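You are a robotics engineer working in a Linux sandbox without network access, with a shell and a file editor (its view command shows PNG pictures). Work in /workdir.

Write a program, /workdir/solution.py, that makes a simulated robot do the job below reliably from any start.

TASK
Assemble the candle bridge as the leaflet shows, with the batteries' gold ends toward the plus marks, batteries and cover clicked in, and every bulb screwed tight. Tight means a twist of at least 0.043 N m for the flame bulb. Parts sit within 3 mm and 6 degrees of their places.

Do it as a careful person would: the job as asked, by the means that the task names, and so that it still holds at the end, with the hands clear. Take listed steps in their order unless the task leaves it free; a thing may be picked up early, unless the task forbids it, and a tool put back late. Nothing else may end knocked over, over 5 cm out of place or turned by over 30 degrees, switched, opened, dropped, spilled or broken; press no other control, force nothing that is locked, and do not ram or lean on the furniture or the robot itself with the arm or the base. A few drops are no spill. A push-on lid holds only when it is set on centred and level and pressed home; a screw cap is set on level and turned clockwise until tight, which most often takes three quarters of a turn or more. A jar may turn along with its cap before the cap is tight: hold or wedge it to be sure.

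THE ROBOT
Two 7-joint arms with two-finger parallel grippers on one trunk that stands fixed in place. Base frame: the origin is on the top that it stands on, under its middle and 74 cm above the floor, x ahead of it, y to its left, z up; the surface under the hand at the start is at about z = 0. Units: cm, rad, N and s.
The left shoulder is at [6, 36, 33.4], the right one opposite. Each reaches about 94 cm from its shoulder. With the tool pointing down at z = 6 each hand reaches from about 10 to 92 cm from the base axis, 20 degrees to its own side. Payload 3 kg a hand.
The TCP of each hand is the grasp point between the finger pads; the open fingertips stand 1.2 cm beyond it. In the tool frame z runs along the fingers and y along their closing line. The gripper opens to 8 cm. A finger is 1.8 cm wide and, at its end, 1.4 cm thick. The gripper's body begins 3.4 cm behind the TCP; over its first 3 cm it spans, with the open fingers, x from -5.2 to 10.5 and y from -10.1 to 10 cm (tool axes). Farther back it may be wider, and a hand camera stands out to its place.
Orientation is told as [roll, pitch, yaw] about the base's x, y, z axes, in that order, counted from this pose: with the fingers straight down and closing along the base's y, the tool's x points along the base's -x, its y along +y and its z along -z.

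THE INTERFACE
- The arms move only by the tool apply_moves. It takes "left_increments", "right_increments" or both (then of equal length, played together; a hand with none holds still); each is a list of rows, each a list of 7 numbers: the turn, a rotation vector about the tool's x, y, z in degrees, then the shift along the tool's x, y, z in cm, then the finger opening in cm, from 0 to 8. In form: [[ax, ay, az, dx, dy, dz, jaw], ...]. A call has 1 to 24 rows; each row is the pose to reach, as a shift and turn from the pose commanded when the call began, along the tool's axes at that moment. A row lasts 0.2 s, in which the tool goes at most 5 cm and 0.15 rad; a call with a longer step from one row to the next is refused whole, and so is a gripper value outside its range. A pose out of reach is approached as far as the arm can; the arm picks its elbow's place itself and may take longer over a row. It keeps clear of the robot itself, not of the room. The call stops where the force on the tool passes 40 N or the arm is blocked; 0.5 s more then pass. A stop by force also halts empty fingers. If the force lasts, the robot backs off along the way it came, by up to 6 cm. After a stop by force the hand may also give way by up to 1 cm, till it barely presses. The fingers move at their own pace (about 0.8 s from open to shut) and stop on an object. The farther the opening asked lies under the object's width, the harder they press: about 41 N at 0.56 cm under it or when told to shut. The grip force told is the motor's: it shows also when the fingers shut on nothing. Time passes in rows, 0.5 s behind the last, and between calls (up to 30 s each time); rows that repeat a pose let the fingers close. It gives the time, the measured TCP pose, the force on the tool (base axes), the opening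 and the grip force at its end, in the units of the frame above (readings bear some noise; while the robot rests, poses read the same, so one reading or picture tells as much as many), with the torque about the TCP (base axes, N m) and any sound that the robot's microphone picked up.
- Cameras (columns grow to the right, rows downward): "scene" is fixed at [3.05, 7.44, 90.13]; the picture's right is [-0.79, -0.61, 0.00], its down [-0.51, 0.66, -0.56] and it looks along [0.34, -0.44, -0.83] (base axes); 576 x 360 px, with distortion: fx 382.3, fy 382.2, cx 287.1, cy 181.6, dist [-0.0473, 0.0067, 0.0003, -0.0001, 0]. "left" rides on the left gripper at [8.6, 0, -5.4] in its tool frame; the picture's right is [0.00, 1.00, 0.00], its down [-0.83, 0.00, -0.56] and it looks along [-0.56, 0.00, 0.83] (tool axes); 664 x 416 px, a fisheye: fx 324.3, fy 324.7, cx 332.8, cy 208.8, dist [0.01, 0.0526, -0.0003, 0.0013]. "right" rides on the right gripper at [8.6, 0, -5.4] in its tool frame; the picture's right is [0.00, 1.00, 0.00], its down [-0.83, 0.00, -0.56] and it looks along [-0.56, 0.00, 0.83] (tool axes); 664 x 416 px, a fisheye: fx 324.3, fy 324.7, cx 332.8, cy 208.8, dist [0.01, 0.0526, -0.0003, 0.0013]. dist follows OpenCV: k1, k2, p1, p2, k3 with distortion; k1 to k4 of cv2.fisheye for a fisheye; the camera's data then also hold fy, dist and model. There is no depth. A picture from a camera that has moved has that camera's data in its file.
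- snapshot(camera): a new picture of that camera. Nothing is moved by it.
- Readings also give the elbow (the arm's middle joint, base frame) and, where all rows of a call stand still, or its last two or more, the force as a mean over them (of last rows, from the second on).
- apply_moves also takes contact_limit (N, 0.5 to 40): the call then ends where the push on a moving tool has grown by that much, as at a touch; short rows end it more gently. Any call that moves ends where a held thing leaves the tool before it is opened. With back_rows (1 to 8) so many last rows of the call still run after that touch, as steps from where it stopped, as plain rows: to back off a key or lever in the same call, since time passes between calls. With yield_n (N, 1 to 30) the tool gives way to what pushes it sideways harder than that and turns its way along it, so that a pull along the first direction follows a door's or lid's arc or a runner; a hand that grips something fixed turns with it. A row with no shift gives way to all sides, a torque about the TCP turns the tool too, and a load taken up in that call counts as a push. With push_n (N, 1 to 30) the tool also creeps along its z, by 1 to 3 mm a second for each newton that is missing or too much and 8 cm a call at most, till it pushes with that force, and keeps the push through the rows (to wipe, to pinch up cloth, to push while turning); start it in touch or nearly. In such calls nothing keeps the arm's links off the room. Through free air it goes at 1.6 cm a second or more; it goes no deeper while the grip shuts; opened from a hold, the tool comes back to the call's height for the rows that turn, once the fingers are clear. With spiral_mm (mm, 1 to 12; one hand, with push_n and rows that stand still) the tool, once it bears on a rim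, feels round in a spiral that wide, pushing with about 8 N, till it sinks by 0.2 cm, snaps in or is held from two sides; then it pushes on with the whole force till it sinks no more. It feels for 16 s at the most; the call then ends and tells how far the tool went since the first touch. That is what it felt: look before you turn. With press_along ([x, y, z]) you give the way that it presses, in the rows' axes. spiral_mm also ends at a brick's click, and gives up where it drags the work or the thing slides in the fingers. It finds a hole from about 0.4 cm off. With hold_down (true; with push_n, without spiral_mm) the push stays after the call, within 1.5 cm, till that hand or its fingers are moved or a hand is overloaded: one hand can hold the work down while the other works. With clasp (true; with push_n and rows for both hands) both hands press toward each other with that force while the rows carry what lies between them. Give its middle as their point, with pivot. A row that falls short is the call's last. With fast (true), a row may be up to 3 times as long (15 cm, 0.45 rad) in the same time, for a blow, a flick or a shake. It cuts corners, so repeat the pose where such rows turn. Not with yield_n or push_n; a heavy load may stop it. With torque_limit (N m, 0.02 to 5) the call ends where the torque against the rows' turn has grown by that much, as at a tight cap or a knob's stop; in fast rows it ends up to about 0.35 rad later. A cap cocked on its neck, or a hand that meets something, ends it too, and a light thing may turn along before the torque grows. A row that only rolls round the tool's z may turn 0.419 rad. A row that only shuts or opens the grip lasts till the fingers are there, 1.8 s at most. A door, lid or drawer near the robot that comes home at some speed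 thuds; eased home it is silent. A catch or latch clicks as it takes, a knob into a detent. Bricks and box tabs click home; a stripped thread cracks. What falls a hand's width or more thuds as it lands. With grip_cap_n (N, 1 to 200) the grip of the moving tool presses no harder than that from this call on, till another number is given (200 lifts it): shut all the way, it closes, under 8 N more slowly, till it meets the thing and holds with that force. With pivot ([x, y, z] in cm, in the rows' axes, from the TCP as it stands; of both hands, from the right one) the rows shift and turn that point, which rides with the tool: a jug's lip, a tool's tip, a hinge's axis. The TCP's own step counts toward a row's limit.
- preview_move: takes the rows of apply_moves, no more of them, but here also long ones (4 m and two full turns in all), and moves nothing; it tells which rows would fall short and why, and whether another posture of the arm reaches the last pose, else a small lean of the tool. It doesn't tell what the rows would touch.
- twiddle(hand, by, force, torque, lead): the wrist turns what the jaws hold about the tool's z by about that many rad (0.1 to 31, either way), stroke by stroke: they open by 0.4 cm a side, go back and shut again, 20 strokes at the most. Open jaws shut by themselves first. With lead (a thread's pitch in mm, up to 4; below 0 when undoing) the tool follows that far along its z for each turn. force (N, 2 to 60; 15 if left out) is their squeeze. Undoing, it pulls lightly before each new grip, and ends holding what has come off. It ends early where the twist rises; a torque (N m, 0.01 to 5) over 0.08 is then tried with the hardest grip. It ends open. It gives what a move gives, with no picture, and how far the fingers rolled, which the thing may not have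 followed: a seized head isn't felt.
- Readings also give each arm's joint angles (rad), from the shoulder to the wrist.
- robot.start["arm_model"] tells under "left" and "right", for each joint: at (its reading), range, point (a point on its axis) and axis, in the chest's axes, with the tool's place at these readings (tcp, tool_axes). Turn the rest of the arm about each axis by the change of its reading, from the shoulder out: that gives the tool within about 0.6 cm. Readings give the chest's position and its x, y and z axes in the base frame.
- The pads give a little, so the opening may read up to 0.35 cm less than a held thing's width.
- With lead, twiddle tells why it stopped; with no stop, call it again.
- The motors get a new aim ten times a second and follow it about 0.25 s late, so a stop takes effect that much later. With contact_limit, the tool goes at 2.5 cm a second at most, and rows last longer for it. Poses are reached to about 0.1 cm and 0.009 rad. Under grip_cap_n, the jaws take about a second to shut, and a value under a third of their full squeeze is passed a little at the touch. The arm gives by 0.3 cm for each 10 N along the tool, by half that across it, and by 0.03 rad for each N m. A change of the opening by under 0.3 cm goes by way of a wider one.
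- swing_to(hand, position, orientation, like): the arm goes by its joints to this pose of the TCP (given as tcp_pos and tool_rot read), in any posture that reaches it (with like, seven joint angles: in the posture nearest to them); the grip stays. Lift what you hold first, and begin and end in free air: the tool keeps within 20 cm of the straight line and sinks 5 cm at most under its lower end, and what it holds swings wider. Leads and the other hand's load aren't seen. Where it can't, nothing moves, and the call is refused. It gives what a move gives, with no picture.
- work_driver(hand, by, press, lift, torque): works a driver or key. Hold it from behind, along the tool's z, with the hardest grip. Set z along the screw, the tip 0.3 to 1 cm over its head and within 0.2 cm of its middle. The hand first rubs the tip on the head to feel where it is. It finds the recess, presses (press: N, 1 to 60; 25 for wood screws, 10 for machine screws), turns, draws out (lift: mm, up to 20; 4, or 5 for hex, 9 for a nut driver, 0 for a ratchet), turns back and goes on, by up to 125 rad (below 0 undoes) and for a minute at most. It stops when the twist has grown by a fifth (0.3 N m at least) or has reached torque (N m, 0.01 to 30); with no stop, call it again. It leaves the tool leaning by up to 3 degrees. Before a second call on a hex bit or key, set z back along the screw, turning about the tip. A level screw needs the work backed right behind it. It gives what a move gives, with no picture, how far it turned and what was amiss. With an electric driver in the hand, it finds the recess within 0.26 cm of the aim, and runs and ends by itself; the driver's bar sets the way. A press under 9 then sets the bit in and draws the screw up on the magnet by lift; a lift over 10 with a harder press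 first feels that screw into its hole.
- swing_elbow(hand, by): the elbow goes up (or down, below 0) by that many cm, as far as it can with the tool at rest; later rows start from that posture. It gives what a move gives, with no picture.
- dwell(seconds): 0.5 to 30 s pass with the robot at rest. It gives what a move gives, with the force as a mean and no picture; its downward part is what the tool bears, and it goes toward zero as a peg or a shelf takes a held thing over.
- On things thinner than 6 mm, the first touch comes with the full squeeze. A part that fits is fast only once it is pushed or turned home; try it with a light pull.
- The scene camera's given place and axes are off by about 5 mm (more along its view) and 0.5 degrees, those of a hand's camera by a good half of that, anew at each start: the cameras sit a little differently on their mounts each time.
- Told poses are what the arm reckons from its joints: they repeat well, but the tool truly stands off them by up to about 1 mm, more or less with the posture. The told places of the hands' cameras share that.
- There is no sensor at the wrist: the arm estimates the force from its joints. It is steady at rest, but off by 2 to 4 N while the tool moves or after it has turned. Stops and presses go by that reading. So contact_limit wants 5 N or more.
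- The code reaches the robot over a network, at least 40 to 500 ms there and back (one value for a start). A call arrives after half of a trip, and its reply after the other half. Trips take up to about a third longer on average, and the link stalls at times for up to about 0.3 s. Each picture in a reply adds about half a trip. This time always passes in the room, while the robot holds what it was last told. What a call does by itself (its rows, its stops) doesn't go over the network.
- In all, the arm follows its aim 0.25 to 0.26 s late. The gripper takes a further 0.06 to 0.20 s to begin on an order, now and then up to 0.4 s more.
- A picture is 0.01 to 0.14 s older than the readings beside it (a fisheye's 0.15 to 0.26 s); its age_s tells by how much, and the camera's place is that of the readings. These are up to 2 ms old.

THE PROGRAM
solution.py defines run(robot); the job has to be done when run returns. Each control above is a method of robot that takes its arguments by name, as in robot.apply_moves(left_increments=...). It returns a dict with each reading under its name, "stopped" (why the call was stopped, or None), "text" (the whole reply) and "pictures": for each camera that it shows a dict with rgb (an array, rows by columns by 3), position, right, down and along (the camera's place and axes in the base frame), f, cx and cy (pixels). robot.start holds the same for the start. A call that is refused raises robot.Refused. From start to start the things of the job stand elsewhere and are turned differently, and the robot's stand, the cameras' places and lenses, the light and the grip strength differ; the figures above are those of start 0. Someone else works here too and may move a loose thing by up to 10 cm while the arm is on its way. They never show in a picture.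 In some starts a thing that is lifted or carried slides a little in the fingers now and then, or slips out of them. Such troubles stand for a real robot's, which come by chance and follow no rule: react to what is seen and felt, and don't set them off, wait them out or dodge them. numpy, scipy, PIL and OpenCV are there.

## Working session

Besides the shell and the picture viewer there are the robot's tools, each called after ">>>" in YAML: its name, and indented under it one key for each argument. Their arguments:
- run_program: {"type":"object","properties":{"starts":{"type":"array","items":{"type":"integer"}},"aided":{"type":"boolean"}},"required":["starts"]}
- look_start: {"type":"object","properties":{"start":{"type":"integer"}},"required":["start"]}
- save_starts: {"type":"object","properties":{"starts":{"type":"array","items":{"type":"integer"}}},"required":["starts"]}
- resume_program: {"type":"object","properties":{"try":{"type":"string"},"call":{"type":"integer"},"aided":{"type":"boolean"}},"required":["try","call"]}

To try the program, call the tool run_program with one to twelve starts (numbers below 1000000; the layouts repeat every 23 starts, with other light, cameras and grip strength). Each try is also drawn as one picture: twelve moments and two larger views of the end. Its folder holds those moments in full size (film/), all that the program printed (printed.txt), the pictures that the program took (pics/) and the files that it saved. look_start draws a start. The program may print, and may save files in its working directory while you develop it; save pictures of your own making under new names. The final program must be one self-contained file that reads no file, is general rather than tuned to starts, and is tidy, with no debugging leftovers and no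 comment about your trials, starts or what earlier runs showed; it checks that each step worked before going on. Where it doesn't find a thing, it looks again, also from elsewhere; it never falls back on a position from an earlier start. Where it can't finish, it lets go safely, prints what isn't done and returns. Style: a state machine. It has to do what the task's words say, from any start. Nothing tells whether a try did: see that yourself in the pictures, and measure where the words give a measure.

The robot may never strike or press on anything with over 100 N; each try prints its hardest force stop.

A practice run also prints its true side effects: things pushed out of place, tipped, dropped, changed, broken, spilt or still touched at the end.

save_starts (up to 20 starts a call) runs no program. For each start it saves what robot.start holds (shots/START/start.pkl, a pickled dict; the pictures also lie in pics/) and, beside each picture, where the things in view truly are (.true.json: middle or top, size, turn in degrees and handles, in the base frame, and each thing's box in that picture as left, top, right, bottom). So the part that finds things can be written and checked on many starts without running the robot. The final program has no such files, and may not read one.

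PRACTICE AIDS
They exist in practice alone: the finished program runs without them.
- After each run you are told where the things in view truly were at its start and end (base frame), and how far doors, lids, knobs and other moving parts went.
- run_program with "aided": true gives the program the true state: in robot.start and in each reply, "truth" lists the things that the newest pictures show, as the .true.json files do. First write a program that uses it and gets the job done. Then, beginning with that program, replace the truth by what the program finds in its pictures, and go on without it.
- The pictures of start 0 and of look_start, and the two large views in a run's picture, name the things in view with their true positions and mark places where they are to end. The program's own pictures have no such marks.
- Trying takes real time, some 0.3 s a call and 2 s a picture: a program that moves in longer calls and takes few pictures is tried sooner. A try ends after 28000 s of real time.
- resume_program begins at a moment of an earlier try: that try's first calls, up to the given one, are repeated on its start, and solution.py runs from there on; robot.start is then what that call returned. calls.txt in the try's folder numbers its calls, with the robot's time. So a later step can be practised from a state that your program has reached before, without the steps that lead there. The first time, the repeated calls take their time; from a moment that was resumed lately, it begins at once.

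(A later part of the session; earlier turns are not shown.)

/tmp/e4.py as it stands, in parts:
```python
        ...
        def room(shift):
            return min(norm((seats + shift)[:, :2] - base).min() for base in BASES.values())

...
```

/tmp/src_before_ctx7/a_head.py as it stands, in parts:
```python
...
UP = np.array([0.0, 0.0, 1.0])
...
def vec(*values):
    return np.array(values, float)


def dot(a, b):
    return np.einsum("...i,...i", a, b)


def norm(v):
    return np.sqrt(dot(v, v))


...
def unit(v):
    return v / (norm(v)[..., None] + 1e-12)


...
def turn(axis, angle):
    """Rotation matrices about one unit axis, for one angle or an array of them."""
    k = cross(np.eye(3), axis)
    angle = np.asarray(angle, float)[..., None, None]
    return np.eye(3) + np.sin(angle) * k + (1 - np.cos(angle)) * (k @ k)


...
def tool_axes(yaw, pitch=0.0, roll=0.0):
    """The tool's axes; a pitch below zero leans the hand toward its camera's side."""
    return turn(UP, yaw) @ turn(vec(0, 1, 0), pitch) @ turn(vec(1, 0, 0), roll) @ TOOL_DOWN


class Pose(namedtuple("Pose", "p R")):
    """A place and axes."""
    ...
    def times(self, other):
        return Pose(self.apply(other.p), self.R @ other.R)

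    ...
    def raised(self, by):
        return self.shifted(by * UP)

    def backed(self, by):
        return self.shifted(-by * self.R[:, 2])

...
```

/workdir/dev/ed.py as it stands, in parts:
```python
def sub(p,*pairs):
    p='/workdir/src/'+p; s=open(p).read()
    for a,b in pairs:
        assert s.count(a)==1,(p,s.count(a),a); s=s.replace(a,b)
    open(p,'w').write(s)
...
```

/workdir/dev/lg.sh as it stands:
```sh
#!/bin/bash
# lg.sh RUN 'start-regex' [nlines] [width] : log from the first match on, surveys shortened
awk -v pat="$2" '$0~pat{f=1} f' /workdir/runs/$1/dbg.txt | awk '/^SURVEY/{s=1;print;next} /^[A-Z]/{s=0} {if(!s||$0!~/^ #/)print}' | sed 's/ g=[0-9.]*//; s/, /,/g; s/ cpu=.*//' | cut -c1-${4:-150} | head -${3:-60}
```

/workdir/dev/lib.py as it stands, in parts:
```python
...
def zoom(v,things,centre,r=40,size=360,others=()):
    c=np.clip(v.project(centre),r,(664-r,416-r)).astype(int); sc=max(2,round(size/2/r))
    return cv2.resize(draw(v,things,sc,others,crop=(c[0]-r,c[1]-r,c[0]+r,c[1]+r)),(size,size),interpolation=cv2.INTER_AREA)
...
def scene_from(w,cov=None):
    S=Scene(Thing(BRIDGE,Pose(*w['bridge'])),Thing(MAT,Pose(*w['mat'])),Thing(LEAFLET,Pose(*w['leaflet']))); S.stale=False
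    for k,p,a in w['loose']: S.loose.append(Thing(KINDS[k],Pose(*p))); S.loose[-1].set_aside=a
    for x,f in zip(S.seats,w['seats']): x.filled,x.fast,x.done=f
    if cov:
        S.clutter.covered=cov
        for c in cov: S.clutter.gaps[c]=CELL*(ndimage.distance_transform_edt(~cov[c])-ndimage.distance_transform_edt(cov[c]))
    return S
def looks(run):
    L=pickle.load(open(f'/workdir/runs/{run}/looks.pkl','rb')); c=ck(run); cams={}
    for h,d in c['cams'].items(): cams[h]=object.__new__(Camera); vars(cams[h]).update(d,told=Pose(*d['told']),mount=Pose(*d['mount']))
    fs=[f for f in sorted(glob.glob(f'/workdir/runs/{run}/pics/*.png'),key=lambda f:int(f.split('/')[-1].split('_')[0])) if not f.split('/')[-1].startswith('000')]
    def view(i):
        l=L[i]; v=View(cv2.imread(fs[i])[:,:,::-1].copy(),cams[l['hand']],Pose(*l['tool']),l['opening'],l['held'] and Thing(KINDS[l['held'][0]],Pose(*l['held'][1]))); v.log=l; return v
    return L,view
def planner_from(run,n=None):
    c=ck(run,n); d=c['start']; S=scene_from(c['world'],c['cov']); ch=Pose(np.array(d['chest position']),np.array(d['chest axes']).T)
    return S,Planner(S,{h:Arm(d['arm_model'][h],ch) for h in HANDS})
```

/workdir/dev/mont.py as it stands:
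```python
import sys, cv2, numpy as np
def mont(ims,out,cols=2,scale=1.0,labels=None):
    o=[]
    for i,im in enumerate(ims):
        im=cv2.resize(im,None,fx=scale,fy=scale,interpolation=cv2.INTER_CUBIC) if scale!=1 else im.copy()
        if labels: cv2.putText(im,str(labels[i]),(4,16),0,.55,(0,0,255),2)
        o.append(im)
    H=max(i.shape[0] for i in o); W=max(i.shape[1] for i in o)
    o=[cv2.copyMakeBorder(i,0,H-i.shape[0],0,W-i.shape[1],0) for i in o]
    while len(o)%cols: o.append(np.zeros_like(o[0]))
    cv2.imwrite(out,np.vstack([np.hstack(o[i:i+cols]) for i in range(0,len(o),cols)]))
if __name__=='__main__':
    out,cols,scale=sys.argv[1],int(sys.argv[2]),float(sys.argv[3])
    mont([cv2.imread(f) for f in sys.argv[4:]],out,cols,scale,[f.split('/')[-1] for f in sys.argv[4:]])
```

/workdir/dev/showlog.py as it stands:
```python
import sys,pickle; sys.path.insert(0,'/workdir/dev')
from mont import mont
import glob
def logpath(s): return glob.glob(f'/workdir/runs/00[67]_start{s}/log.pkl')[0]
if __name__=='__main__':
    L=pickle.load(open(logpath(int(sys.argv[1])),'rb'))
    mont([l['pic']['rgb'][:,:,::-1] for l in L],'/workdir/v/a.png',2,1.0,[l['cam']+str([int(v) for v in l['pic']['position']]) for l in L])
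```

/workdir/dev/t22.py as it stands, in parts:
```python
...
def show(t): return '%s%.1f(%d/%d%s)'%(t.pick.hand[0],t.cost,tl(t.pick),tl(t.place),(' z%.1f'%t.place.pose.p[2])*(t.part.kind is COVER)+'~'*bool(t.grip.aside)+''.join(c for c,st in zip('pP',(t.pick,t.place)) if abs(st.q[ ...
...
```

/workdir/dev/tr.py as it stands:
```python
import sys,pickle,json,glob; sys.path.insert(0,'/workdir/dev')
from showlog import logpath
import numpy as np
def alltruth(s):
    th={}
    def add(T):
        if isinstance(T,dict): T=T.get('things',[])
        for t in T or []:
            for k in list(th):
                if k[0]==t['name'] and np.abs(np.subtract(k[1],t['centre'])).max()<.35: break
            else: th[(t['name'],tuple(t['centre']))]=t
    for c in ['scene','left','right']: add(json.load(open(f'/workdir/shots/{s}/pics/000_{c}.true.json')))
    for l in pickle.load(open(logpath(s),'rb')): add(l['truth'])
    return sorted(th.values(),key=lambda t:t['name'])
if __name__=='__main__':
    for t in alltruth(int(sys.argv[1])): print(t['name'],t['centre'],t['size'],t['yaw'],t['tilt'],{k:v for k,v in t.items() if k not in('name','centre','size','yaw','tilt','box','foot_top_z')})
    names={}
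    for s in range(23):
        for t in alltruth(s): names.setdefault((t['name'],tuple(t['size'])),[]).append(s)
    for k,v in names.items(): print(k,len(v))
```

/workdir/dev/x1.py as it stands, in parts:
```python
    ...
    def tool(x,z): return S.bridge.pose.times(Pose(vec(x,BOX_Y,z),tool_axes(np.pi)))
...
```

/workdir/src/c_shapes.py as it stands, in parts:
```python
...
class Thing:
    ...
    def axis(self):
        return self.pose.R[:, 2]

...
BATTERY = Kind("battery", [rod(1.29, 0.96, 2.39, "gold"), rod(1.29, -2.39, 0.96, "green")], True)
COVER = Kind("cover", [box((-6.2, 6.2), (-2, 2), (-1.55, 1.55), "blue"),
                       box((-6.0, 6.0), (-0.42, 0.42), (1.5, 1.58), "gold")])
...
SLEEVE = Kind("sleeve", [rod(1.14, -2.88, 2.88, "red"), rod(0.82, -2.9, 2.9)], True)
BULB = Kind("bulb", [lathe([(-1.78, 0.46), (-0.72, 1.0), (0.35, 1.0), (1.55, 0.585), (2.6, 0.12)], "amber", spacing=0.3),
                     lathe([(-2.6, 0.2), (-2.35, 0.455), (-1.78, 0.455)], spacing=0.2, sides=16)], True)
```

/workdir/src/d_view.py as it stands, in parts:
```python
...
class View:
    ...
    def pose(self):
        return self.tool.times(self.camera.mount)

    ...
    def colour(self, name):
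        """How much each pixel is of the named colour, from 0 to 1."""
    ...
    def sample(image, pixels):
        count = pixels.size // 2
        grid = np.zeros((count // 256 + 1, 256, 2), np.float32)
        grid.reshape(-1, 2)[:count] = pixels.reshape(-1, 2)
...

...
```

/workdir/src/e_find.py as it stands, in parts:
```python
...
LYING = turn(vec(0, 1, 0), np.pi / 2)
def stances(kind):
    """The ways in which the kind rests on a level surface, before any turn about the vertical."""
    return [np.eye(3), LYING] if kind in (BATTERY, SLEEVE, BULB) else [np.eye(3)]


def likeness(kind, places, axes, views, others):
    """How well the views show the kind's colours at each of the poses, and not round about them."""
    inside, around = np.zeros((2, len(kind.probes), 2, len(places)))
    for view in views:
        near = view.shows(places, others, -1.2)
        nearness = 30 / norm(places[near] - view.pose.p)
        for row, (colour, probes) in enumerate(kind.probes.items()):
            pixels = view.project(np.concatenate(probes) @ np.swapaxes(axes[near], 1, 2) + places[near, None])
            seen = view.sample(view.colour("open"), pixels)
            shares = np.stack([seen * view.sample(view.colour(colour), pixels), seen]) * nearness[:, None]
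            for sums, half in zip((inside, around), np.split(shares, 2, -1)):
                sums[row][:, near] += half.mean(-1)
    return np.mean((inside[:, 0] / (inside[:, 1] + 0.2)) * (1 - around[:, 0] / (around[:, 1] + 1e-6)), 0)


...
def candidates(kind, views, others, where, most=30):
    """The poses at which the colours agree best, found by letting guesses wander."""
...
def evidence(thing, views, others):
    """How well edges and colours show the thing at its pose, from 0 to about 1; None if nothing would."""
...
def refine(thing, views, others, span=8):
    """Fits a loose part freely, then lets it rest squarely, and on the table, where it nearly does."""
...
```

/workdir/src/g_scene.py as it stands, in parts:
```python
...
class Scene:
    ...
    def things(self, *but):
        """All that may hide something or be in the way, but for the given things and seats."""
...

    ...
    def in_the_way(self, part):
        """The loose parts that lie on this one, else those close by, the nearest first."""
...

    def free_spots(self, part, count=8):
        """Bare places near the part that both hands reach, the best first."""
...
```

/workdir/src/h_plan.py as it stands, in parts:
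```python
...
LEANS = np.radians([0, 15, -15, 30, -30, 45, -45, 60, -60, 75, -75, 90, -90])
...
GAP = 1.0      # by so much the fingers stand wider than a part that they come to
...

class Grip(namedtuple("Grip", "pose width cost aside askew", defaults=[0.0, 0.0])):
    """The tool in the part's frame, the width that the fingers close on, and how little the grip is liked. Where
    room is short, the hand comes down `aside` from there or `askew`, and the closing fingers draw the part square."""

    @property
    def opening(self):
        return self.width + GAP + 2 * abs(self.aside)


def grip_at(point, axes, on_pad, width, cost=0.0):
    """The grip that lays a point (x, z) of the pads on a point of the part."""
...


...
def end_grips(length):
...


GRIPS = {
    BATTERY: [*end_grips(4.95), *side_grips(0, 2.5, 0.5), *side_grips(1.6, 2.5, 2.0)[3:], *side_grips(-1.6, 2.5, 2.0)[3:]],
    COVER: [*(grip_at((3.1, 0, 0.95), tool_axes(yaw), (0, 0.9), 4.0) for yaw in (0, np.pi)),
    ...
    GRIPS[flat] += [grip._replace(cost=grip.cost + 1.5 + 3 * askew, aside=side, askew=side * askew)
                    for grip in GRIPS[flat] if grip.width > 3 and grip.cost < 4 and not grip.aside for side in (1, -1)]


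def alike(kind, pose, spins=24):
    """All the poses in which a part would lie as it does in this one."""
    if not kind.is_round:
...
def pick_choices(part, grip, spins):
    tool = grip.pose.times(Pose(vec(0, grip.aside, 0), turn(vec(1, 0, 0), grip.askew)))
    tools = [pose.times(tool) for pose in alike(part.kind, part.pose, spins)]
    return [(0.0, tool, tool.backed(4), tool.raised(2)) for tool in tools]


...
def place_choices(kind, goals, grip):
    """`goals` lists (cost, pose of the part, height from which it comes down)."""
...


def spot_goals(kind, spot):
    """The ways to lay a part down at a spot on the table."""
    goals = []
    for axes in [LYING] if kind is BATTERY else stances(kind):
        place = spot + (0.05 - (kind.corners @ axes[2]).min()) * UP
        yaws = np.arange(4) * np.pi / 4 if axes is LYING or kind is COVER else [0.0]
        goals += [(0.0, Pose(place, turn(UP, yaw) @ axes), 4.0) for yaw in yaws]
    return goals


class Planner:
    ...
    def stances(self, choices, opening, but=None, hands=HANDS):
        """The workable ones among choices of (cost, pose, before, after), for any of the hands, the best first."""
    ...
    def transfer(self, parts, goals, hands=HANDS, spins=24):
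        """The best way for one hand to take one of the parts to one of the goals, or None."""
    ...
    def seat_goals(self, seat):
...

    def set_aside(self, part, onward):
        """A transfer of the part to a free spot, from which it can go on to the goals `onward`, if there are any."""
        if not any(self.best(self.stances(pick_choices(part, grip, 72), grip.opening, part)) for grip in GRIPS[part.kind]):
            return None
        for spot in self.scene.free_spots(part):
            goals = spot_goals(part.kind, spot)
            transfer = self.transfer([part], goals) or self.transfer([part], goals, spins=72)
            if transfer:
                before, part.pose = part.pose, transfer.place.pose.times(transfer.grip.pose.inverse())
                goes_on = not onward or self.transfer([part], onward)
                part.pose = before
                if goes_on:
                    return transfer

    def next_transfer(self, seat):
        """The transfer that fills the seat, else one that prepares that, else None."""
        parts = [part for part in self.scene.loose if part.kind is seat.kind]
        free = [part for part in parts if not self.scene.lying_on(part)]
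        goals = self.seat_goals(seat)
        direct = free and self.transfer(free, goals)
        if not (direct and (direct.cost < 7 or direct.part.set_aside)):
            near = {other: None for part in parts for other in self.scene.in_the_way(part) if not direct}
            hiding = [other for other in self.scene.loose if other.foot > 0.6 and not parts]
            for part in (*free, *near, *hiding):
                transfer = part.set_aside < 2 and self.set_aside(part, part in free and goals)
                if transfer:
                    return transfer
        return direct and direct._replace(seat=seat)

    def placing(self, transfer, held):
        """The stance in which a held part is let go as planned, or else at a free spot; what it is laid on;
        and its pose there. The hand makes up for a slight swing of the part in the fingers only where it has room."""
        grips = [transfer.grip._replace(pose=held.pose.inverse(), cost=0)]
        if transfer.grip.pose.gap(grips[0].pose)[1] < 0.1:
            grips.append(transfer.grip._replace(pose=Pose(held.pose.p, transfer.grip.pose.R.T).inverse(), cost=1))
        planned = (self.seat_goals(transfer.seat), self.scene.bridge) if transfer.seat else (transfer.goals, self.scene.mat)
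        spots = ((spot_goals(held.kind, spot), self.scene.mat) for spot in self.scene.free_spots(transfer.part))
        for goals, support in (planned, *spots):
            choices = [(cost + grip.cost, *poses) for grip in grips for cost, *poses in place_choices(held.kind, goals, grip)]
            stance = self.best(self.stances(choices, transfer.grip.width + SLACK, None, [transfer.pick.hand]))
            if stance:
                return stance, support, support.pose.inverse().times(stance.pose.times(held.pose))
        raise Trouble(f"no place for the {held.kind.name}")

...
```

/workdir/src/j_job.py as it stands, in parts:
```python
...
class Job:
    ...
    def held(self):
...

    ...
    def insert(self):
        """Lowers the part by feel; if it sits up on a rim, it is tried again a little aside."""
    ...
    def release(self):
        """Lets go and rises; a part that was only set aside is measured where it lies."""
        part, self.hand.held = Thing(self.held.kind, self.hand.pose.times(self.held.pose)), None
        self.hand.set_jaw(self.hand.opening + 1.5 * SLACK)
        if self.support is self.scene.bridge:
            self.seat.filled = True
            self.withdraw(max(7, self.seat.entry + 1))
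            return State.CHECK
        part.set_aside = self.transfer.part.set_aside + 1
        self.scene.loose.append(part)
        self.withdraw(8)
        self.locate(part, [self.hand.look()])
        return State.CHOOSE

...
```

```bash
cd /workdir && dev/lg.sh 030_start148 'AFTER' 42 150 | grep -v "snap\|dwell" | cut -c1-140 | grep -v "^ #.*swing"; echo ======; dev/lg.sh 030_start141 'k 66' 150 150 | grep -v "snap\|swing\|dwell\|bridge agree" | cut -c1-130
```

```text
  AFTER true [((43.4,2.3,1.0),90)] found [([43.3,2.3,1.0],0.0,0.53)] k 11
CHOOSE bulb at -12 cm
   left cost=1.5 drip ring at [46.0,4.1,0.6] grip=1 ASIDE
LOOK bulb at -12 cm
   drip ring ev=0.55 ag=0.67 p=[46.11,4.26,0.55] ax=[-0.0,0.0,1.0] err=[0.11,0.16,-0.05] tilt=0 
 #94 apply* l t=208 p=[44.9,3.07,8.24] r=[0.0,0.26,-2.36] F=[1.7,-1.9,0.1] o=4.8  
   drip ring ev=0.47 ag=0.68 p=[46.11,4.23,0.55] ax=[-0.0,-0.0,1.0] err=[0.11,0.13,-0.05] tilt=0 
 #97 apply* l t=211 p=[45.43,3.49,5.4] r=[0.0,0.26,-2.36] F=[1.0,1.2,0.6] o=4.8  
PICK bulb at -12 cm
 #98 apply* l t=214 p=[46.21,4.34,1.5] r=[-0.0,0.26,-2.36] F=[-3.0,0.8,-0.5] o=4.8  
 #99 apply l t=216 p=[46.2,4.34,1.51] r=[-0.0,0.26,-2.36] F=[-2.8,0.3,-0.1] o=3.92  
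 #100 apply l t=217 p=[46.09,4.31,7.55] r=[-0.0,0.26,-2.36] F=[-0.5,0.0,-0.7] o=3.92  
   held d=[-0.05,0.0,-0.13] rot=[0.0,0.01,0.0] ev=0.28 ag=0.71 err=[0.08,0.09,0.06] tilt=0
CARRY bulb at -12 cm
  TROUBLE no place for the drip ring
RECOVER bulb at -12 cm
 #104 apply l t=222 p=[46.15,4.35,15.53] r=[-0.0,0.26,-2.36] F=[-2.2,1.1,-1.3] o=3.92  
CHOOSE bulb at -12 cm
CARRY bulb at -12 cm
  TROUBLE no place for the drip ring
RECOVER bulb at -12 cm
 #106 apply l t=225 p=[46.1,4.29,23.55] r=[-0.0,0.26,-2.36] F=[-0.7,0.9,-2.4] o=3.92  
CHOOSE bulb at -12 cm
CARRY bulb at -12 cm
  TROUBLE no place for the drip ring
RECOVER bulb at -12 cm
 #108 apply l t=228 p=[46.1,4.33,31.56] r=[-0.0,0.26,-2.36] F=[-1.6,-0.8,-1.3] o=3.92  
CHOOSE bulb at -12 cm
CARRY bulb at -12 cm
  TROUBLE no place for the drip ring
RECOVER bulb at -12 cm
CHOOSE bulb at -12 cm
CARRY bulb at -12 cm
  TROUBLE no place for the drip ring
======
  AFTER true [] found [([17.9,-21.7,1.5],1.0,0.23)] k 66
CHOOSE cover at +0 cm
   left cost=5.9 cover at [17.9,-21.7,1.5] grip=59 seat
LOOK cover at +0 cm
   cover ev=0.14 ag=0.71 p=[18.13,-21.67,1.55] ax=[0.0,-0.0,1.0]  
 #347 apply* l t=669 p=[18.33,-17.36,10.02] r=[0.3,-0.0,2.31] F=[0.4,1.1,2.2] o=6.99  
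   cover ev=0.12 ag=0.66 p=[18.1,-21.66,1.55] ax=[-0.0,0.0,1.0]  
 #350 apply* l t=672 p=[17.58,-17.84,7.24] r=[0.3,0.0,2.31] F=[-0.9,0.3,-2.0] o=6.99  
PICK cover at +0 cm
 #351 apply* l t=674 p=[16.83,-18.67,3.39] r=[0.3,0.0,2.31] F=[0.4,0.0,2.7] o=6.99  
 #352 apply l t=677 p=[16.82,-18.76,3.4] r=[0.29,0.0,2.31] F=[0.9,-0.5,0.0] o=4.18  
 #353 apply l t=678 p=[16.84,-18.69,9.35] r=[0.29,0.0,2.31] F=[1.4,0.2,-0.9] o=4.18  
   held d=[-0.1,-0.02,0.03] rot=[-0.0,0.02,0.01] ev=0.03 ag=0.36 
CARRY cover at +0 cm
ALIGN cover at +0 cm
   held d=[-0.77,0.07,0.4] rot=[0.02,0.03,-0.0] ev=0.04 ag=0.29 
CARRY cover at +0 cm
ALIGN cover at +0 cm
   held d=[-0.13,0.08,0.41] rot=[0.02,0.04,-0.0] ev=0.06 ag=0.46 
 #364 apply* l t=696 p=[19.91,1.94,7.93] r=[0.01,-0.03,-0.78] F=[-0.5,-0.2,-1.7] o=4.14  
   held d=[-0.14,0.09,0.4] rot=[0.01,0.03,-0.0] ev=0.06 ag=0.40 
 #367 apply l t=698 p=[20.0,1.88,7.94] r=[0.01,-0.03,-0.78] F=[-0.8,-0.2,-1.1] o=4.14  
INSERT cover at +0 cm
 #368 apply* l t=700 p=[20.0,1.84,6.3] r=[0.01,-0.03,-0.78] F=[-0.2,0.3,0.7] o=4.14  
 #369 apply* l t=702 p=[20.03,1.88,3.93] r=[0.02,-0.03,-0.78] F=[0.0,-0.7,0.4] o=4.14  
RELEASE cover at +0 cm
 #370 apply l t=704 p=[20.03,1.89,3.95] r=[0.02,-0.04,-0.78] F=[0.1,0.2,-0.5] o=4.75  
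 #371 apply l t=705 p=[19.98,1.89,11.98] r=[0.01,-0.04,-0.78] F=[-0.4,-0.5,-0.6] o=4.75  
   cover ev=0.21 ag=0.62 p=[17.6,3.81,1.55] ax=[-0.0,-0.0,1.0]  
CHOOSE cover at +0 cm
   left cost=3.2 cover at [17.6,3.8,1.6] grip=0 seat
LOOK cover at +0 cm
   cover ev=0.23 ag=0.60 p=[17.56,3.76,1.55] ax=[-0.0,0.0,1.0]  
 #377 apply* l t=714 p=[19.79,1.64,10.39] r=[-0.0,0.0,-0.77] F=[0.7,0.0,0.7] o=5.05  
   cover ev=0.22 ag=0.62 p=[17.58,3.77,1.55] ax=[-0.0,0.0,1.0]  
 #380 apply* l t=717 p=[19.87,1.66,7.32] r=[0.0,0.0,-0.77] F=[-0.9,1.9,0.2] o=5.05  
PICK cover at +0 cm
 #381 apply* l t=719 p=[19.8,1.56,3.49] r=[0.0,0.0,-0.77] F=[0.0,-0.7,-0.2] o=5.05  
 #382 apply l t=721 p=[19.8,1.55,3.5] r=[0.0,0.0,-0.77] F=[0.0,-0.8,-0.1] o=3.95  
 #383 apply l t=723 p=[19.75,1.67,9.47] r=[-0.0,-0.0,-0.77] F=[1.6,-1.4,0.7] o=0.0  
  TROUBLE stopped in row 4 (left hand): the held thing left the tool; the commanded pose is now the measured one
RECOVER cover at +0 cm
 #385 apply l t=725 p=[19.77,1.68,9.45] r=[-0.0,-0.0,-0.77] F=[1.3,-1.6,0.3] o=3.0  
 #386 apply l t=727 p=[19.77,1.69,17.48] r=[-0.0,-0.0,-0.77] F=[0.2,-2.0,0.1] o=3.0  
CHOOSE cover at +0 cm
SURVEY cover at +0 cm
   cover ev=0.00 ag=0.31 p=[32.56,-9.42,2.96] ax=[0.0,0.0,1.0]  
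  AFTER true [] found [([17.6,3.5,1.6],1.0,0.18)] k 83
CHOOSE cover at +0 cm
   left cost=3.2 cover at [17.6,3.5,1.6] grip=1 seat
LOOK cover at +0 cm
   cover ev=0.18 ag=0.63 p=[17.78,3.49,1.55] ax=[0.0,-0.0,1.0]  
 #423 apply* l t=802 p=[20.09,1.28,10.35] r=[-0.0,-0.0,2.38] F=[-0.8,-0.1,0.9] o=5.02  
   cover ev=0.16 ag=0.67 p=[17.74,3.52,1.55] ax=[0.0,-0.0,1.0]  
 #426 apply* l t=806 p=[19.97,1.31,7.44] r=[-0.0,-0.0,2.37] F=[0.8,-1.2,-1.1] o=5.02  
PICK cover at +0 cm
 #427 apply* l t=808 p=[19.93,1.36,3.37] r=[-0.0,-0.0,2.37] F=[-0.5,2.0,0.4] o=5.02  
 #428 apply l t=809 p=[19.92,1.34,3.39] r=[-0.0,0.01,2.37] F=[-0.7,0.7,0.7] o=3.95  
 #429 apply l t=811 p=[19.94,1.4,9.4] r=[0.0,0.0,2.37] F=[-0.3,1.2,-0.9] o=3.95  
   held d=[-0.03,-0.0,-0.13] rot=[-0.0,-0.01,0.0] ev=0.13 ag=0.60 
CARRY cover at +0 cm
ALIGN cover at +0 cm
   held d=[-0.03,-0.0,-0.1] rot=[0.0,-0.01,0.0] ev=0.13 ag=0.60 
 #436 apply* l t=820 p=[32.92,-12.67,8.26] r=[0.0,0.0,1.65] F=[-0.2,0.5,0.0] o=3.95  
   held d=[-0.0,0.0,-0.07] rot=[0.0,-0.0,0.0] ev=0.13 ag=0.50 
 #439 apply l t=822 p=[32.95,-12.65,8.28] r=[0.0,0.0,1.65] F=[0.4,0.4,0.2] o=3.95  
INSERT cover at +0 cm
 #440 apply* l t=824 p=[33.0,-12.62,7.16] r=[0.0,0.0,1.65] F=[-0.2,0.3,1.4] o=3.95  
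 #441 apply l t=825 p=[32.89,-12.55,8.3] r=[0.0,0.0,1.65] F=[0.0,0.2,-2.5] o=3.95  
ALIGN cover at +0 cm
   held d=[-0.01,0.01,-0.07] rot=[-0.0,-0.0,0.0] ev=0.13 ag=0.57 
 #444 apply l t=828 p=[32.94,-12.62,8.22] r=[-0.0,0.0,1.66] F=[-0.3,0.1,-1.2] o=3.95  
   held d=[-0.0,0.0,-0.07] rot=[0.0,-0.0,-0.0] ev=0.12 ag=0.56 
 #447 apply l t=830 p=[32.97,-12.62,8.22] r=[-0.0,0.0,1.65] F=[-0.6,-0.1,-1.7] o=3.95  
INSERT cover at +0 cm
 #448 apply* l t=832 p=[32.96,-12.57,7.17] r=[-0.0,0.0,1.65] F=[0.7,-0.1,1.4] o=3.95  
 #449 apply l t=833 p=[32.99,-12.62,8.25] r=[-0.0,0.0,1.65] F=[0.7,-0.5,-0.2] o=3.95  
ALIGN cover at +0 cm
   held d=[-0.0,0.0,-0.07] rot=[0.0,-0.0,-0.0] ev=0.13 ag=0.56 
 #452 apply l t=836 p=[32.95,-12.37,8.22] r=[0.0,-0.0,1.65] F=[0.3,0.0,-0.2] o=3.95  
   held d=[-0.04,0.0,-0.07] rot=[-0.0,-0.0,0.0] ev=0.13 ag=0.49 
 #455 apply l t=838 p=[32.9,-12.41,8.24] r=[-0.0,0.0,1.65] F=[0.1,-0.4,0.1] o=3.95  
INSERT cover at +0 cm
 #456 apply* l t=840 p=[32.98,-12.51,7.19] r=[-0.0,0.0,1.66] F=[1.0,0.2,0.8] o=3.95  
 #457 apply l t=841 p=[32.88,-12.27,8.2] r=[-0.0,0.0,1.66] F=[0.3,0.4,-2.2] o=3.95  
ALIGN cover at +0 cm
   held d=[-0.03,0.0,-0.08] rot=[-0.0,-0.01,-0.0] ev=0.12 ag=0.59 
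 #460 apply l t=843 p=[32.94,-12.85,8.27] r=[-0.0,0.0,1.65] F=[0.6,0.5,-1.1] o=3.95  
   held d=[-0.01,0.0,-0.08] rot=[-0.0,-0.0,-0.0] ev=0.12 ag=0.58 
 #463 apply l t=845 p=[33.04,-12.75,8.25] r=[-0.0,0.0,1.65] F=[0.7,0.7,-1.0] o=3.95  
INSERT cover at +0 cm
 #464 apply* l t=848 p=[32.92,-12.79,7.16] r=[-0.0,0.0,1.65] F=[-0.5,-0.7,1.6] o=3.95  
 #465 apply l t=848 p=[33.15,-12.69,8.2] r=[-0.0,0.0,1.65] F=[-0.6,-0.1,0.1] o=3.95  
ALIGN cover at +0 cm
   held d=[-0.02,0.0,-0.08] rot=[0.0,-0.0,-0.0] ev=0.13 ag=0.55 
 #468 apply l t=851 p=[32.7,-12.68,8.31] r=[0.0,0.0,1.65] F=[0.5,-1.3,0.8] o=3.95  
   held d=[-0.02,0.0,-0.09] rot=[0.0,-0.0,0.0] ev=0.12 ag=0.59 
```

```bash
cd /workdir && dev/lg.sh 030_start153 'k 53' 70 150 | grep -v "snap\|swing\|dwell\|bridge agree" | cut -c1-130 | head -36; export OMP_NUM_THREADS=1; cat > /tmp/a.py <<'E'
exec(open('/workdir/dev/lib.py').read())
ims=[]
for run,i,p in (('030_start153',61,(29,-26,1.6)),('030_start153',70,(29,-26,1.6)),('030_start141',74,(17.9,-21.7,1.5)),('030_start141',91,(17.6,3.5,1.6))):
    L,view=looks(run); ims.append(zoom(view(i),[],vec(*p),160,330))
L,view=looks('030_start141'); print([(i,l['state']) for i,l in enumerate(L) if 92<i<111])
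im2=[zoom(view(i),[],vec(32.7,-9.4,3),170,330) for i in (95,104,108,109)]
cv2.imwrite('/tmp/a.png',np.vstack([np.hstack(ims),np.hstack(im2)]))
E
python3 /tmp/a.py
```

```text
  AFTER true [] found [([29.0,-25.9,1.6],1.0,0.15)] k 53
CHOOSE cover at +0 cm
   left cost=4.6 cover at [29.0,-25.9,1.6] grip=1 seat
LOOK cover at +0 cm
   cover ev=0.17 ag=0.49 p=[29.09,-25.94,1.55] ax=[0.0,-0.0,1.0]  
CHOOSE cover at +0 cm
SURVEY cover at +0 cm
   cover ev=0.01 ag=0.21 p=[29.68,1.53,2.8] ax=[0.0,0.0,1.0]  
  AFTER true [] found [([29.1,-25.8,2.1],0.98,0.18)] k 62
CHOOSE cover at +0 cm
   left cost=3.2 cover at [29.1,-25.8,2.1] grip=1 seat
LOOK cover at +0 cm
   cover ev=0.11 ag=0.58 p=[29.05,-25.9,1.55] ax=[0.0,0.0,1.0]  
CHOOSE cover at +0 cm
SURVEY cover at +0 cm
   cover ev=0.01 ag=0.25 p=[29.67,1.5,2.84] ax=[0.0,0.0,1.0]  
  AFTER true [] found [([29.2,-25.8,1.8],0.99,0.17)] k 71
CHOOSE cover at +0 cm
   left cost=3.4 cover at [29.2,-25.8,1.8] grip=1 seat
LOOK cover at +0 cm
   cover ev=0.20 ag=0.64 p=[29.02,-25.99,1.55] ax=[0.0,-0.0,1.0]  
 #364 apply* l t=814 p=[25.88,-26.02,10.38] r=[0.0,-0.0,-0.02] F=[0.4,1.1,3.8] o=5.01  
   cover ev=0.15 ag=0.61 p=[29.03,-25.98,1.55] ax=[0.0,0.0,1.0]  
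 #367 apply* l t=819 p=[25.91,-25.95,7.32] r=[-0.0,0.0,-0.02] F=[-1.8,1.1,-1.8] o=5.01  
PICK cover at +0 cm
 #368 apply* l t=821 p=[25.91,-25.94,3.42] r=[-0.0,0.0,-0.02] F=[1.3,-1.3,-1.6] o=5.01  
 #369 apply l t=823 p=[25.91,-25.94,3.44] r=[-0.0,0.0,-0.02] F=[1.1,-1.3,-2.0] o=3.96  
 #370 apply l t=825 p=[25.9,-25.9,9.12] r=[-0.0,0.0,-0.02] F=[2.2,-2.1,-2.1] o=5.47  
  DROP cover from [26.0,-26.0,9.0] PICK
 #372 apply l t=831 p=[25.92,-25.9,9.09] r=[-0.0,0.0,-0.02] F=[1.6,-1.0,-0.8] o=0.0  
  TROUBLE injected
RECOVER cover at +0 cm
 #374 apply l t=834 p=[25.92,-25.9,9.08] r=[-0.0,0.0,-0.02] F=[2.6,-0.4,-0.9] o=3.0  
 #375 apply l t=836 p=[25.84,-25.92,17.16] r=[-0.0,0.0,-0.02] F=[2.8,0.5,-0.6] o=3.0  
CHOOSE cover at +0 cm
SURVEY cover at +0 cm
[(93, 'PICK'), (94, 'ALIGN'), (95, 'ALIGN'), (96, 'ALIGN'), (97, 'ALIGN'), (98, 'ALIGN'), (99, 'ALIGN'), (100, 'ALIGN'), (101, 'ALIGN'), (102, 'ALIGN'), (103, 'ALIGN'), (104, 'ALIGN'), (105, 'ALIGN'), (106, 'ALIGN'), (107, 'ALIGN'), (108, 'CHECK'), (109, 'CHECK'), (110, 'SURVEY')]
```

View /tmp/a.png

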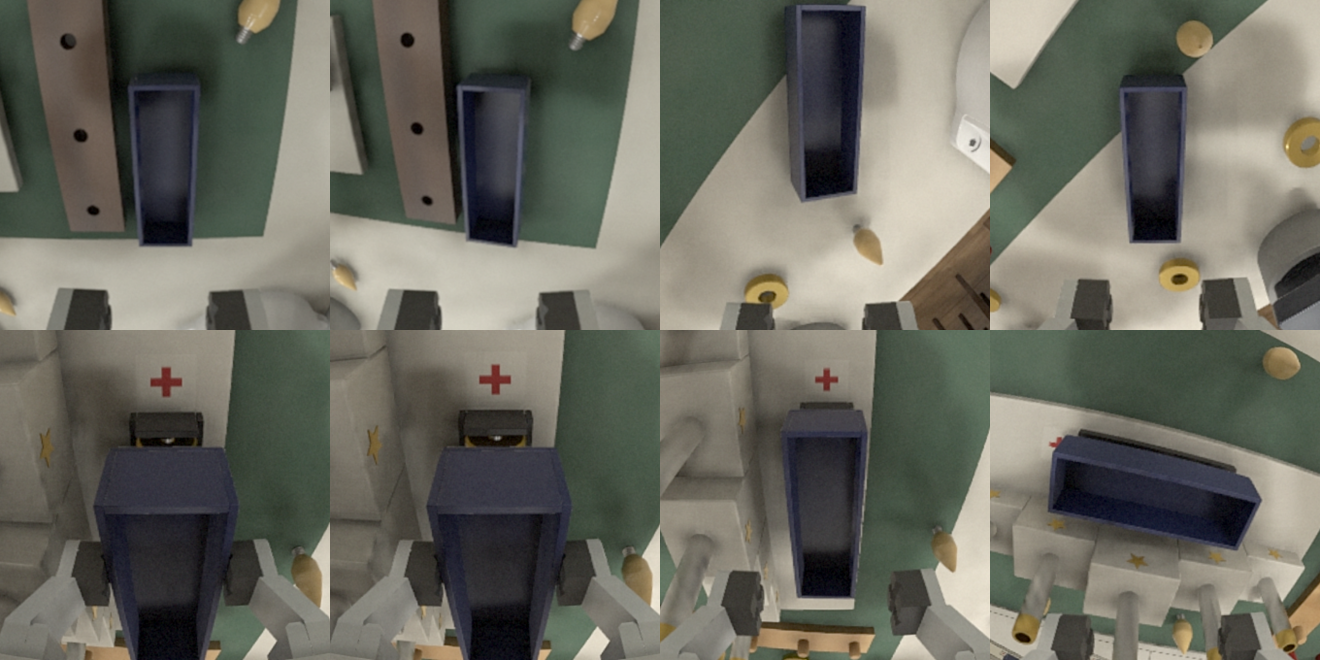

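```bash
cd /workdir
cat > /tmp/e.py <<'E'
import sys; sys.path.insert(0,'/workdir/dev')
from ed import *
sub('e_find.py',('''    return [np.eye(3), LYING] if kind in (BATTERY, SLEEVE, BULB) else [np.eye(3)]
''','''    if kind is COVER:
        return [*turn(vec(1, 0, 0), np.arange(4) * np.pi / 2), LYING, LYING.T]
    return [np.eye(3), LYING] if kind in (BATTERY, SLEEVE, BULB) else [np.eye(3)]
'''),
('''            seen = view.sample(view.colour("open"), pixels)
''','''            seen = view.sample(view.colour("open"), pixels)
            if kind is COVER and colour == "gold":   # its stripe shows from one side only
                seen *= dot(axes[near, :, 2], unit(view.pose.p - places[near]))[:, None] > 0.15
'''))
sub('h_plan.py',('''class Grip(namedtuple("Grip", "pose width cost aside askew", defaults=[0.0, 0.0])):
    """The tool in the part's frame, the width that the fingers close on, and how little the grip is liked. Where
    room is short, the hand comes down `aside` from there or `askew`, and the closing fingers draw the part square."""

    @property
    def opening(self):
        return self.width + GAP + 2 * abs(self.aside)
''','''class Grip(namedtuple("Grip", "pose width cost aside askew swivel", defaults=[0.0, 0.0, 0.0])):
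    """The tool in the part's frame, the width that the fingers close on, and how little the grip is liked.
    Where room is short, the hand comes down `aside` from there, `askew`, or with a `swivel` about its fingers,
    and as they close they draw the part square."""

    @property
    def opening(self):
        return self.width + GAP + 2 * abs(self.aside) + 3.2 * abs(self.swivel)

    @property
    def entry(self):
        return self.pose.times(Pose(vec(0, self.aside, 0), turn(vec(1, 0, 0), self.askew) @ turn(UP, self.swivel)))
'''),
('''GRIPS = {
    BATTERY: [*end_grips(4.95),''','''def swivel_grips(width):
    """Grips from above on a round part that lies."""
    return [grip_at((0, 0, 0), tool_axes(0, lean), (0, 0.65), width, 5.0)._replace(swivel=swivel)
            for lean in LEANS[-2:] for swivel in (0.4, -0.4, 0.8, -0.8)]


def turning_grips():
    """Grips that stand the cover on its end when it lies on its back or side, and lay it down from there."""
    slants = np.radians([135, -135])
    across = [grip_at((0, 0, -0.4), tool_axes(0, lean), (0, 0.3), 4.0, 1.0) for lean in slants]
    on_rim = [grip_at((0, 1.55 * side, 0), turn(vec(1, 0, 0), side * np.pi / 2) @ tool_axes(0, lean), (0, 0.3), 3.1, 1.0)
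              for side in (1, -1) for lean in slants]
    return across + on_rim


GRIPS = {
    BATTERY: [*end_grips(4.95),'''),
('''if grip.width > 3 and grip.cost < 4 and not grip.aside for side in (1, -1)]
''','''if grip.width > 3 and grip.cost < 4 and not grip.aside for side in (1, -1)]
GRIPS[COVER] += turning_grips()
for lying, thickness in ((BATTERY, 2.5), (SLEEVE, 2.2), (BULB, 1.95)):
    GRIPS[lying] += swivel_grips(thickness)
'''),
('''    tool = grip.pose.times(Pose(vec(0, grip.aside, 0), turn(vec(1, 0, 0), grip.askew)))
    tools = [pose.times(tool) for pose in alike(part.kind, part.pose, spins)]
    return [(0.0, tool, tool.backed(4), tool.raised(2)) for tool in tools]
''','''    entry = grip.entry
    tools = [pose.times(entry) for pose in alike(part.kind, part.pose, spins)]
    return [(np.inf if grip.swivel and tool.R[2, 2] > -0.85 else 0, tool, tool.backed(4), tool.raised(2)) for tool in tools]
'''),
('''def spot_goals(kind, spot):
    """The ways to lay a part down at a spot on the table."""
    goals = []
    for axes in [LYING] if kind is BATTERY else stances(kind):
        place = spot + (0.05 - (kind.corners @ axes[2]).min()) * UP
        yaws = np.arange(4) * np.pi / 4 if axes is LYING or kind is COVER else [0.0]
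''','''def overturned(part):
    return part.kind is COVER and part.axis[2] < 0.7


def spot_goals(part, spot):
    """The ways to lay a part down at a spot on the table. An overturned cover is righted by way of standing on its end."""
    kind, goals = part.kind, []
    ways = {BATTERY: [LYING], COVER: [np.eye(3)]}.get(kind, stances(kind))
    turning = overturned(part) and abs(part.pose.R[2, 0]) < 0.7
    for axes in [LYING] if turning else ways:
        place = spot + (0.05 - (kind.corners @ axes[2]).min()) * UP
        yaws = np.arange(8 if turning else 4) * np.pi / 4 if axes is LYING or kind is COVER else [0.0]
'''),
("            goals = spot_goals(part.kind, spot)\n","            goals = spot_goals(part, spot)\n"),
('''        goals = self.seat_goals(seat)
        direct =''','''        goals = self.seat_goals(seat)
        if free and overturned(free[0]):
            return next(filter(None, (self.set_aside(part, None) for part in (free[0], *self.scene.in_the_way(free[0])))), None)
        direct ='''),
('''        """The stance in which a held part is let go as planned, or else at a free spot; what it is laid on;
        and its pose there. The hand makes up for a slight swing of the part in the fingers only where it has room."""''',
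'''        """The stance in which a held part is let go as planned, else at a free spot or where it was; what it is laid on;
        and its pose there. The hand makes up for a slight swing of the part in the fingers only where it has room."""'''),
('''        planned = (self.seat_goals(transfer.seat), self.scene.bridge) if transfer.seat else (transfer.goals, self.scene.mat)
        spots = ((spot_goals(held.kind, spot), self.scene.mat) for spot in self.scene.free_spots(transfer.part))
        for goals, support in (planned, *spots):
            choices = [(cost + grip.cost, *poses) for grip in grips for cost, *poses in place_choices(held.kind, goals, grip)]
''','''        planned = self.seat_goals(transfer.seat) if transfer.seat else transfer.goals
        spots = [spot_goals(transfer.part, spot) for spot in self.scene.free_spots(transfer.part)]
        for goals in (planned, *spots, [(0, transfer.part.pose, 4.0)]):
            support = self.scene.bridge if transfer.seat and goals is planned else self.scene.mat
            if support is self.scene.mat:
                goals = [(cost + 4 * drop, goal.raised(drop), height) for cost, goal, height in goals for drop in (0, 0.3)]
            choices = [(cost + grip.cost, *poses) for grip in grips for cost, *poses in place_choices(held.kind, goals, grip)]
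'''))
sub('j_job.py',("part.set_aside = self.transfer.part.set_aside + 1","part.set_aside = self.transfer.part.set_aside + (not overturned(self.transfer.part))"))
E
python3 /tmp/e.py; export OMP_NUM_THREADS=1 OPENBLAS_NUM_THREADS=1; cat > dev/t62.py <<'E'
exec(open('/workdir/dev/t22.py').read().split("if __name__")[0])
for run,n,seat in (('030_start148',90,13),('030_start159',600,16),('030_start145',100,3),('030_start151',660,12)):
    S,Pl=planner_from(run,n); tg={'030_start148':(43.3,2.3),'030_start159':(33.3,3.1),'030_start145':(13.1,3.7),'030_start151':(16.3,35.1)}[run]
    part=min(S.loose,key=lambda p:norm(p.pose.p[:2]-tg)); t0=time.time(); t=Pl.set_aside(part,Pl.seat_goals(S.seats[seat]))
    print(run,part.kind.name,part.pose.p,part.axis,t and (show(t),t.grip.swivel),round(time.time()-t0))
for run,k in (('030_start153',53),('030_start153',62),('030_start141',66),('030_start141',83),('030_start141',55),('030_start139',58),('030_start139',69)):
    L,view=looks(run); S=scene_from(L[k]['world']); V=[view(i) for i in range(k,k+8)]; S.loose=[]
    R=[]
    for t in candidates(COVER,V,S.things(),S.on_workplace,11):
        refine(t,V,S.things(),5); R.append((round(evidence(t,V,S.things()) or 0,2),t.pose.p.round(1).tolist(),t.pose.R[2].round(1).tolist()))
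    print(run,sorted(R)[::-1][:4])
E
python3 dev/t62.py
```

```text
030_start148 bulb [43.315  2.294  1.   ] [-0.839  0.545  0.   ] ('r7.8(0/0)', -0.8) 3
030_start159 bulb [33.343  3.019  1.   ] [0.224 0.975 0.   ] None 0
030_start145 drip ring [13.126  3.65   0.55 ] [0. 0. 1.] None 0
030_start151 sleeve [16.27  35.097  1.14 ] [-0.176 -0.984  0.   ] None 0
030_start153 [(np.float64(0.27), [29.2, -25.6, 2.0], [-0.0, -0.3, -1.0]), (np.float64(0.26), [29.0, -25.9, 1.6], [-0.0, 0.0, -1.0]), (np.float64(0.26), [29.0, -25.9, 1.6], [-0.0, 0.0, -1.0]), (np.float64(0.22), [29.0, -25.6, 2.0], [-0.0, 1.0, 0.0])]
030_start153 [(np.float64(0.26), [29.0, -25.9, 1.6], [-0.0, 0.0, -1.0]), (np.float64(0.03), [32.8, -26.4, 6.2], [-1.0, -0.0, 0.0]), (np.float64(0.03), [32.5, -26.9, 6.2], [1.0, 0.0, 0.0]), (np.float64(0.03), [32.2, -25.7, 6.9], [1.0, 0.0, 0.0])]
030_start141 [(np.float64(0.4), [18.0, -21.6, 1.6], [-0.0, 0.0, -1.0]), (np.float64(0.39), [18.0, -21.6, 1.6], [0.0, 0.0, -1.0]), (np.float64(0.25), [18.0, -21.7, 1.6], [0.0, -1.0, -0.2]), (np.float64(0.22), [18.1, -21.6, 2.0], [-0.0, -1.0, -0.0])]
030_start141 [(np.float64(0.25), [17.8, 3.2, 2.1], [-0.0, 1.0, 0.2]), (np.float64(0.24), [17.8, 3.5, 2.0], [-0.0, -1.0, -0.0]), (np.float64(0.24), [17.8, 3.3, 2.1], [-0.0, -1.0, -0.2]), (np.float64(0.18), [17.6, 3.5, 1.6], [0.0, 0.0, 1.0])]
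030_start141 [(np.float64(0.28), [23.6, -15.9, 1.6], [0.0, 0.0, 1.0]), (np.float64(0.28), [23.6, -15.9, 1.5], [-0.0, -0.0, 1.0]), (np.float64(0.11), [24.1, -15.3, 2.3], [-0.2, -1.0, -0.1]), (np.float64(0.08), [22.2, -17.5, 2.5], [-0.0, -1.0, -0.0])]
030_start139 [(np.float64(0.4), [24.9, -43.7, 1.6], [0.0, -0.0, 1.0]), (np.float64(0.4), [24.9, -43.7, 1.5], [0.0, 0.0, 1.0]), (np.float64(0.32), [24.9, -43.7, 1.6], [0.0, 0.0, -1.0]), (np.float64(0.19), [25.3, -43.7, 2.0], [0.0, -1.0, -0.0])]
030_start139 [(np.float64(0.33), [25.8, -43.2, 1.5], [0.0, 0.0, 1.0]), (np.float64(0.24), [25.8, -43.2, 1.6], [0.0, 0.0, -1.0]), (np.float64(0.2), [26.0, -43.1, 2.0], [0.0, -1.0, -0.0]), (np.float64(0.08), [27.8, -45.0, 7.5], [1.0, -0.2, 0.1])]
```

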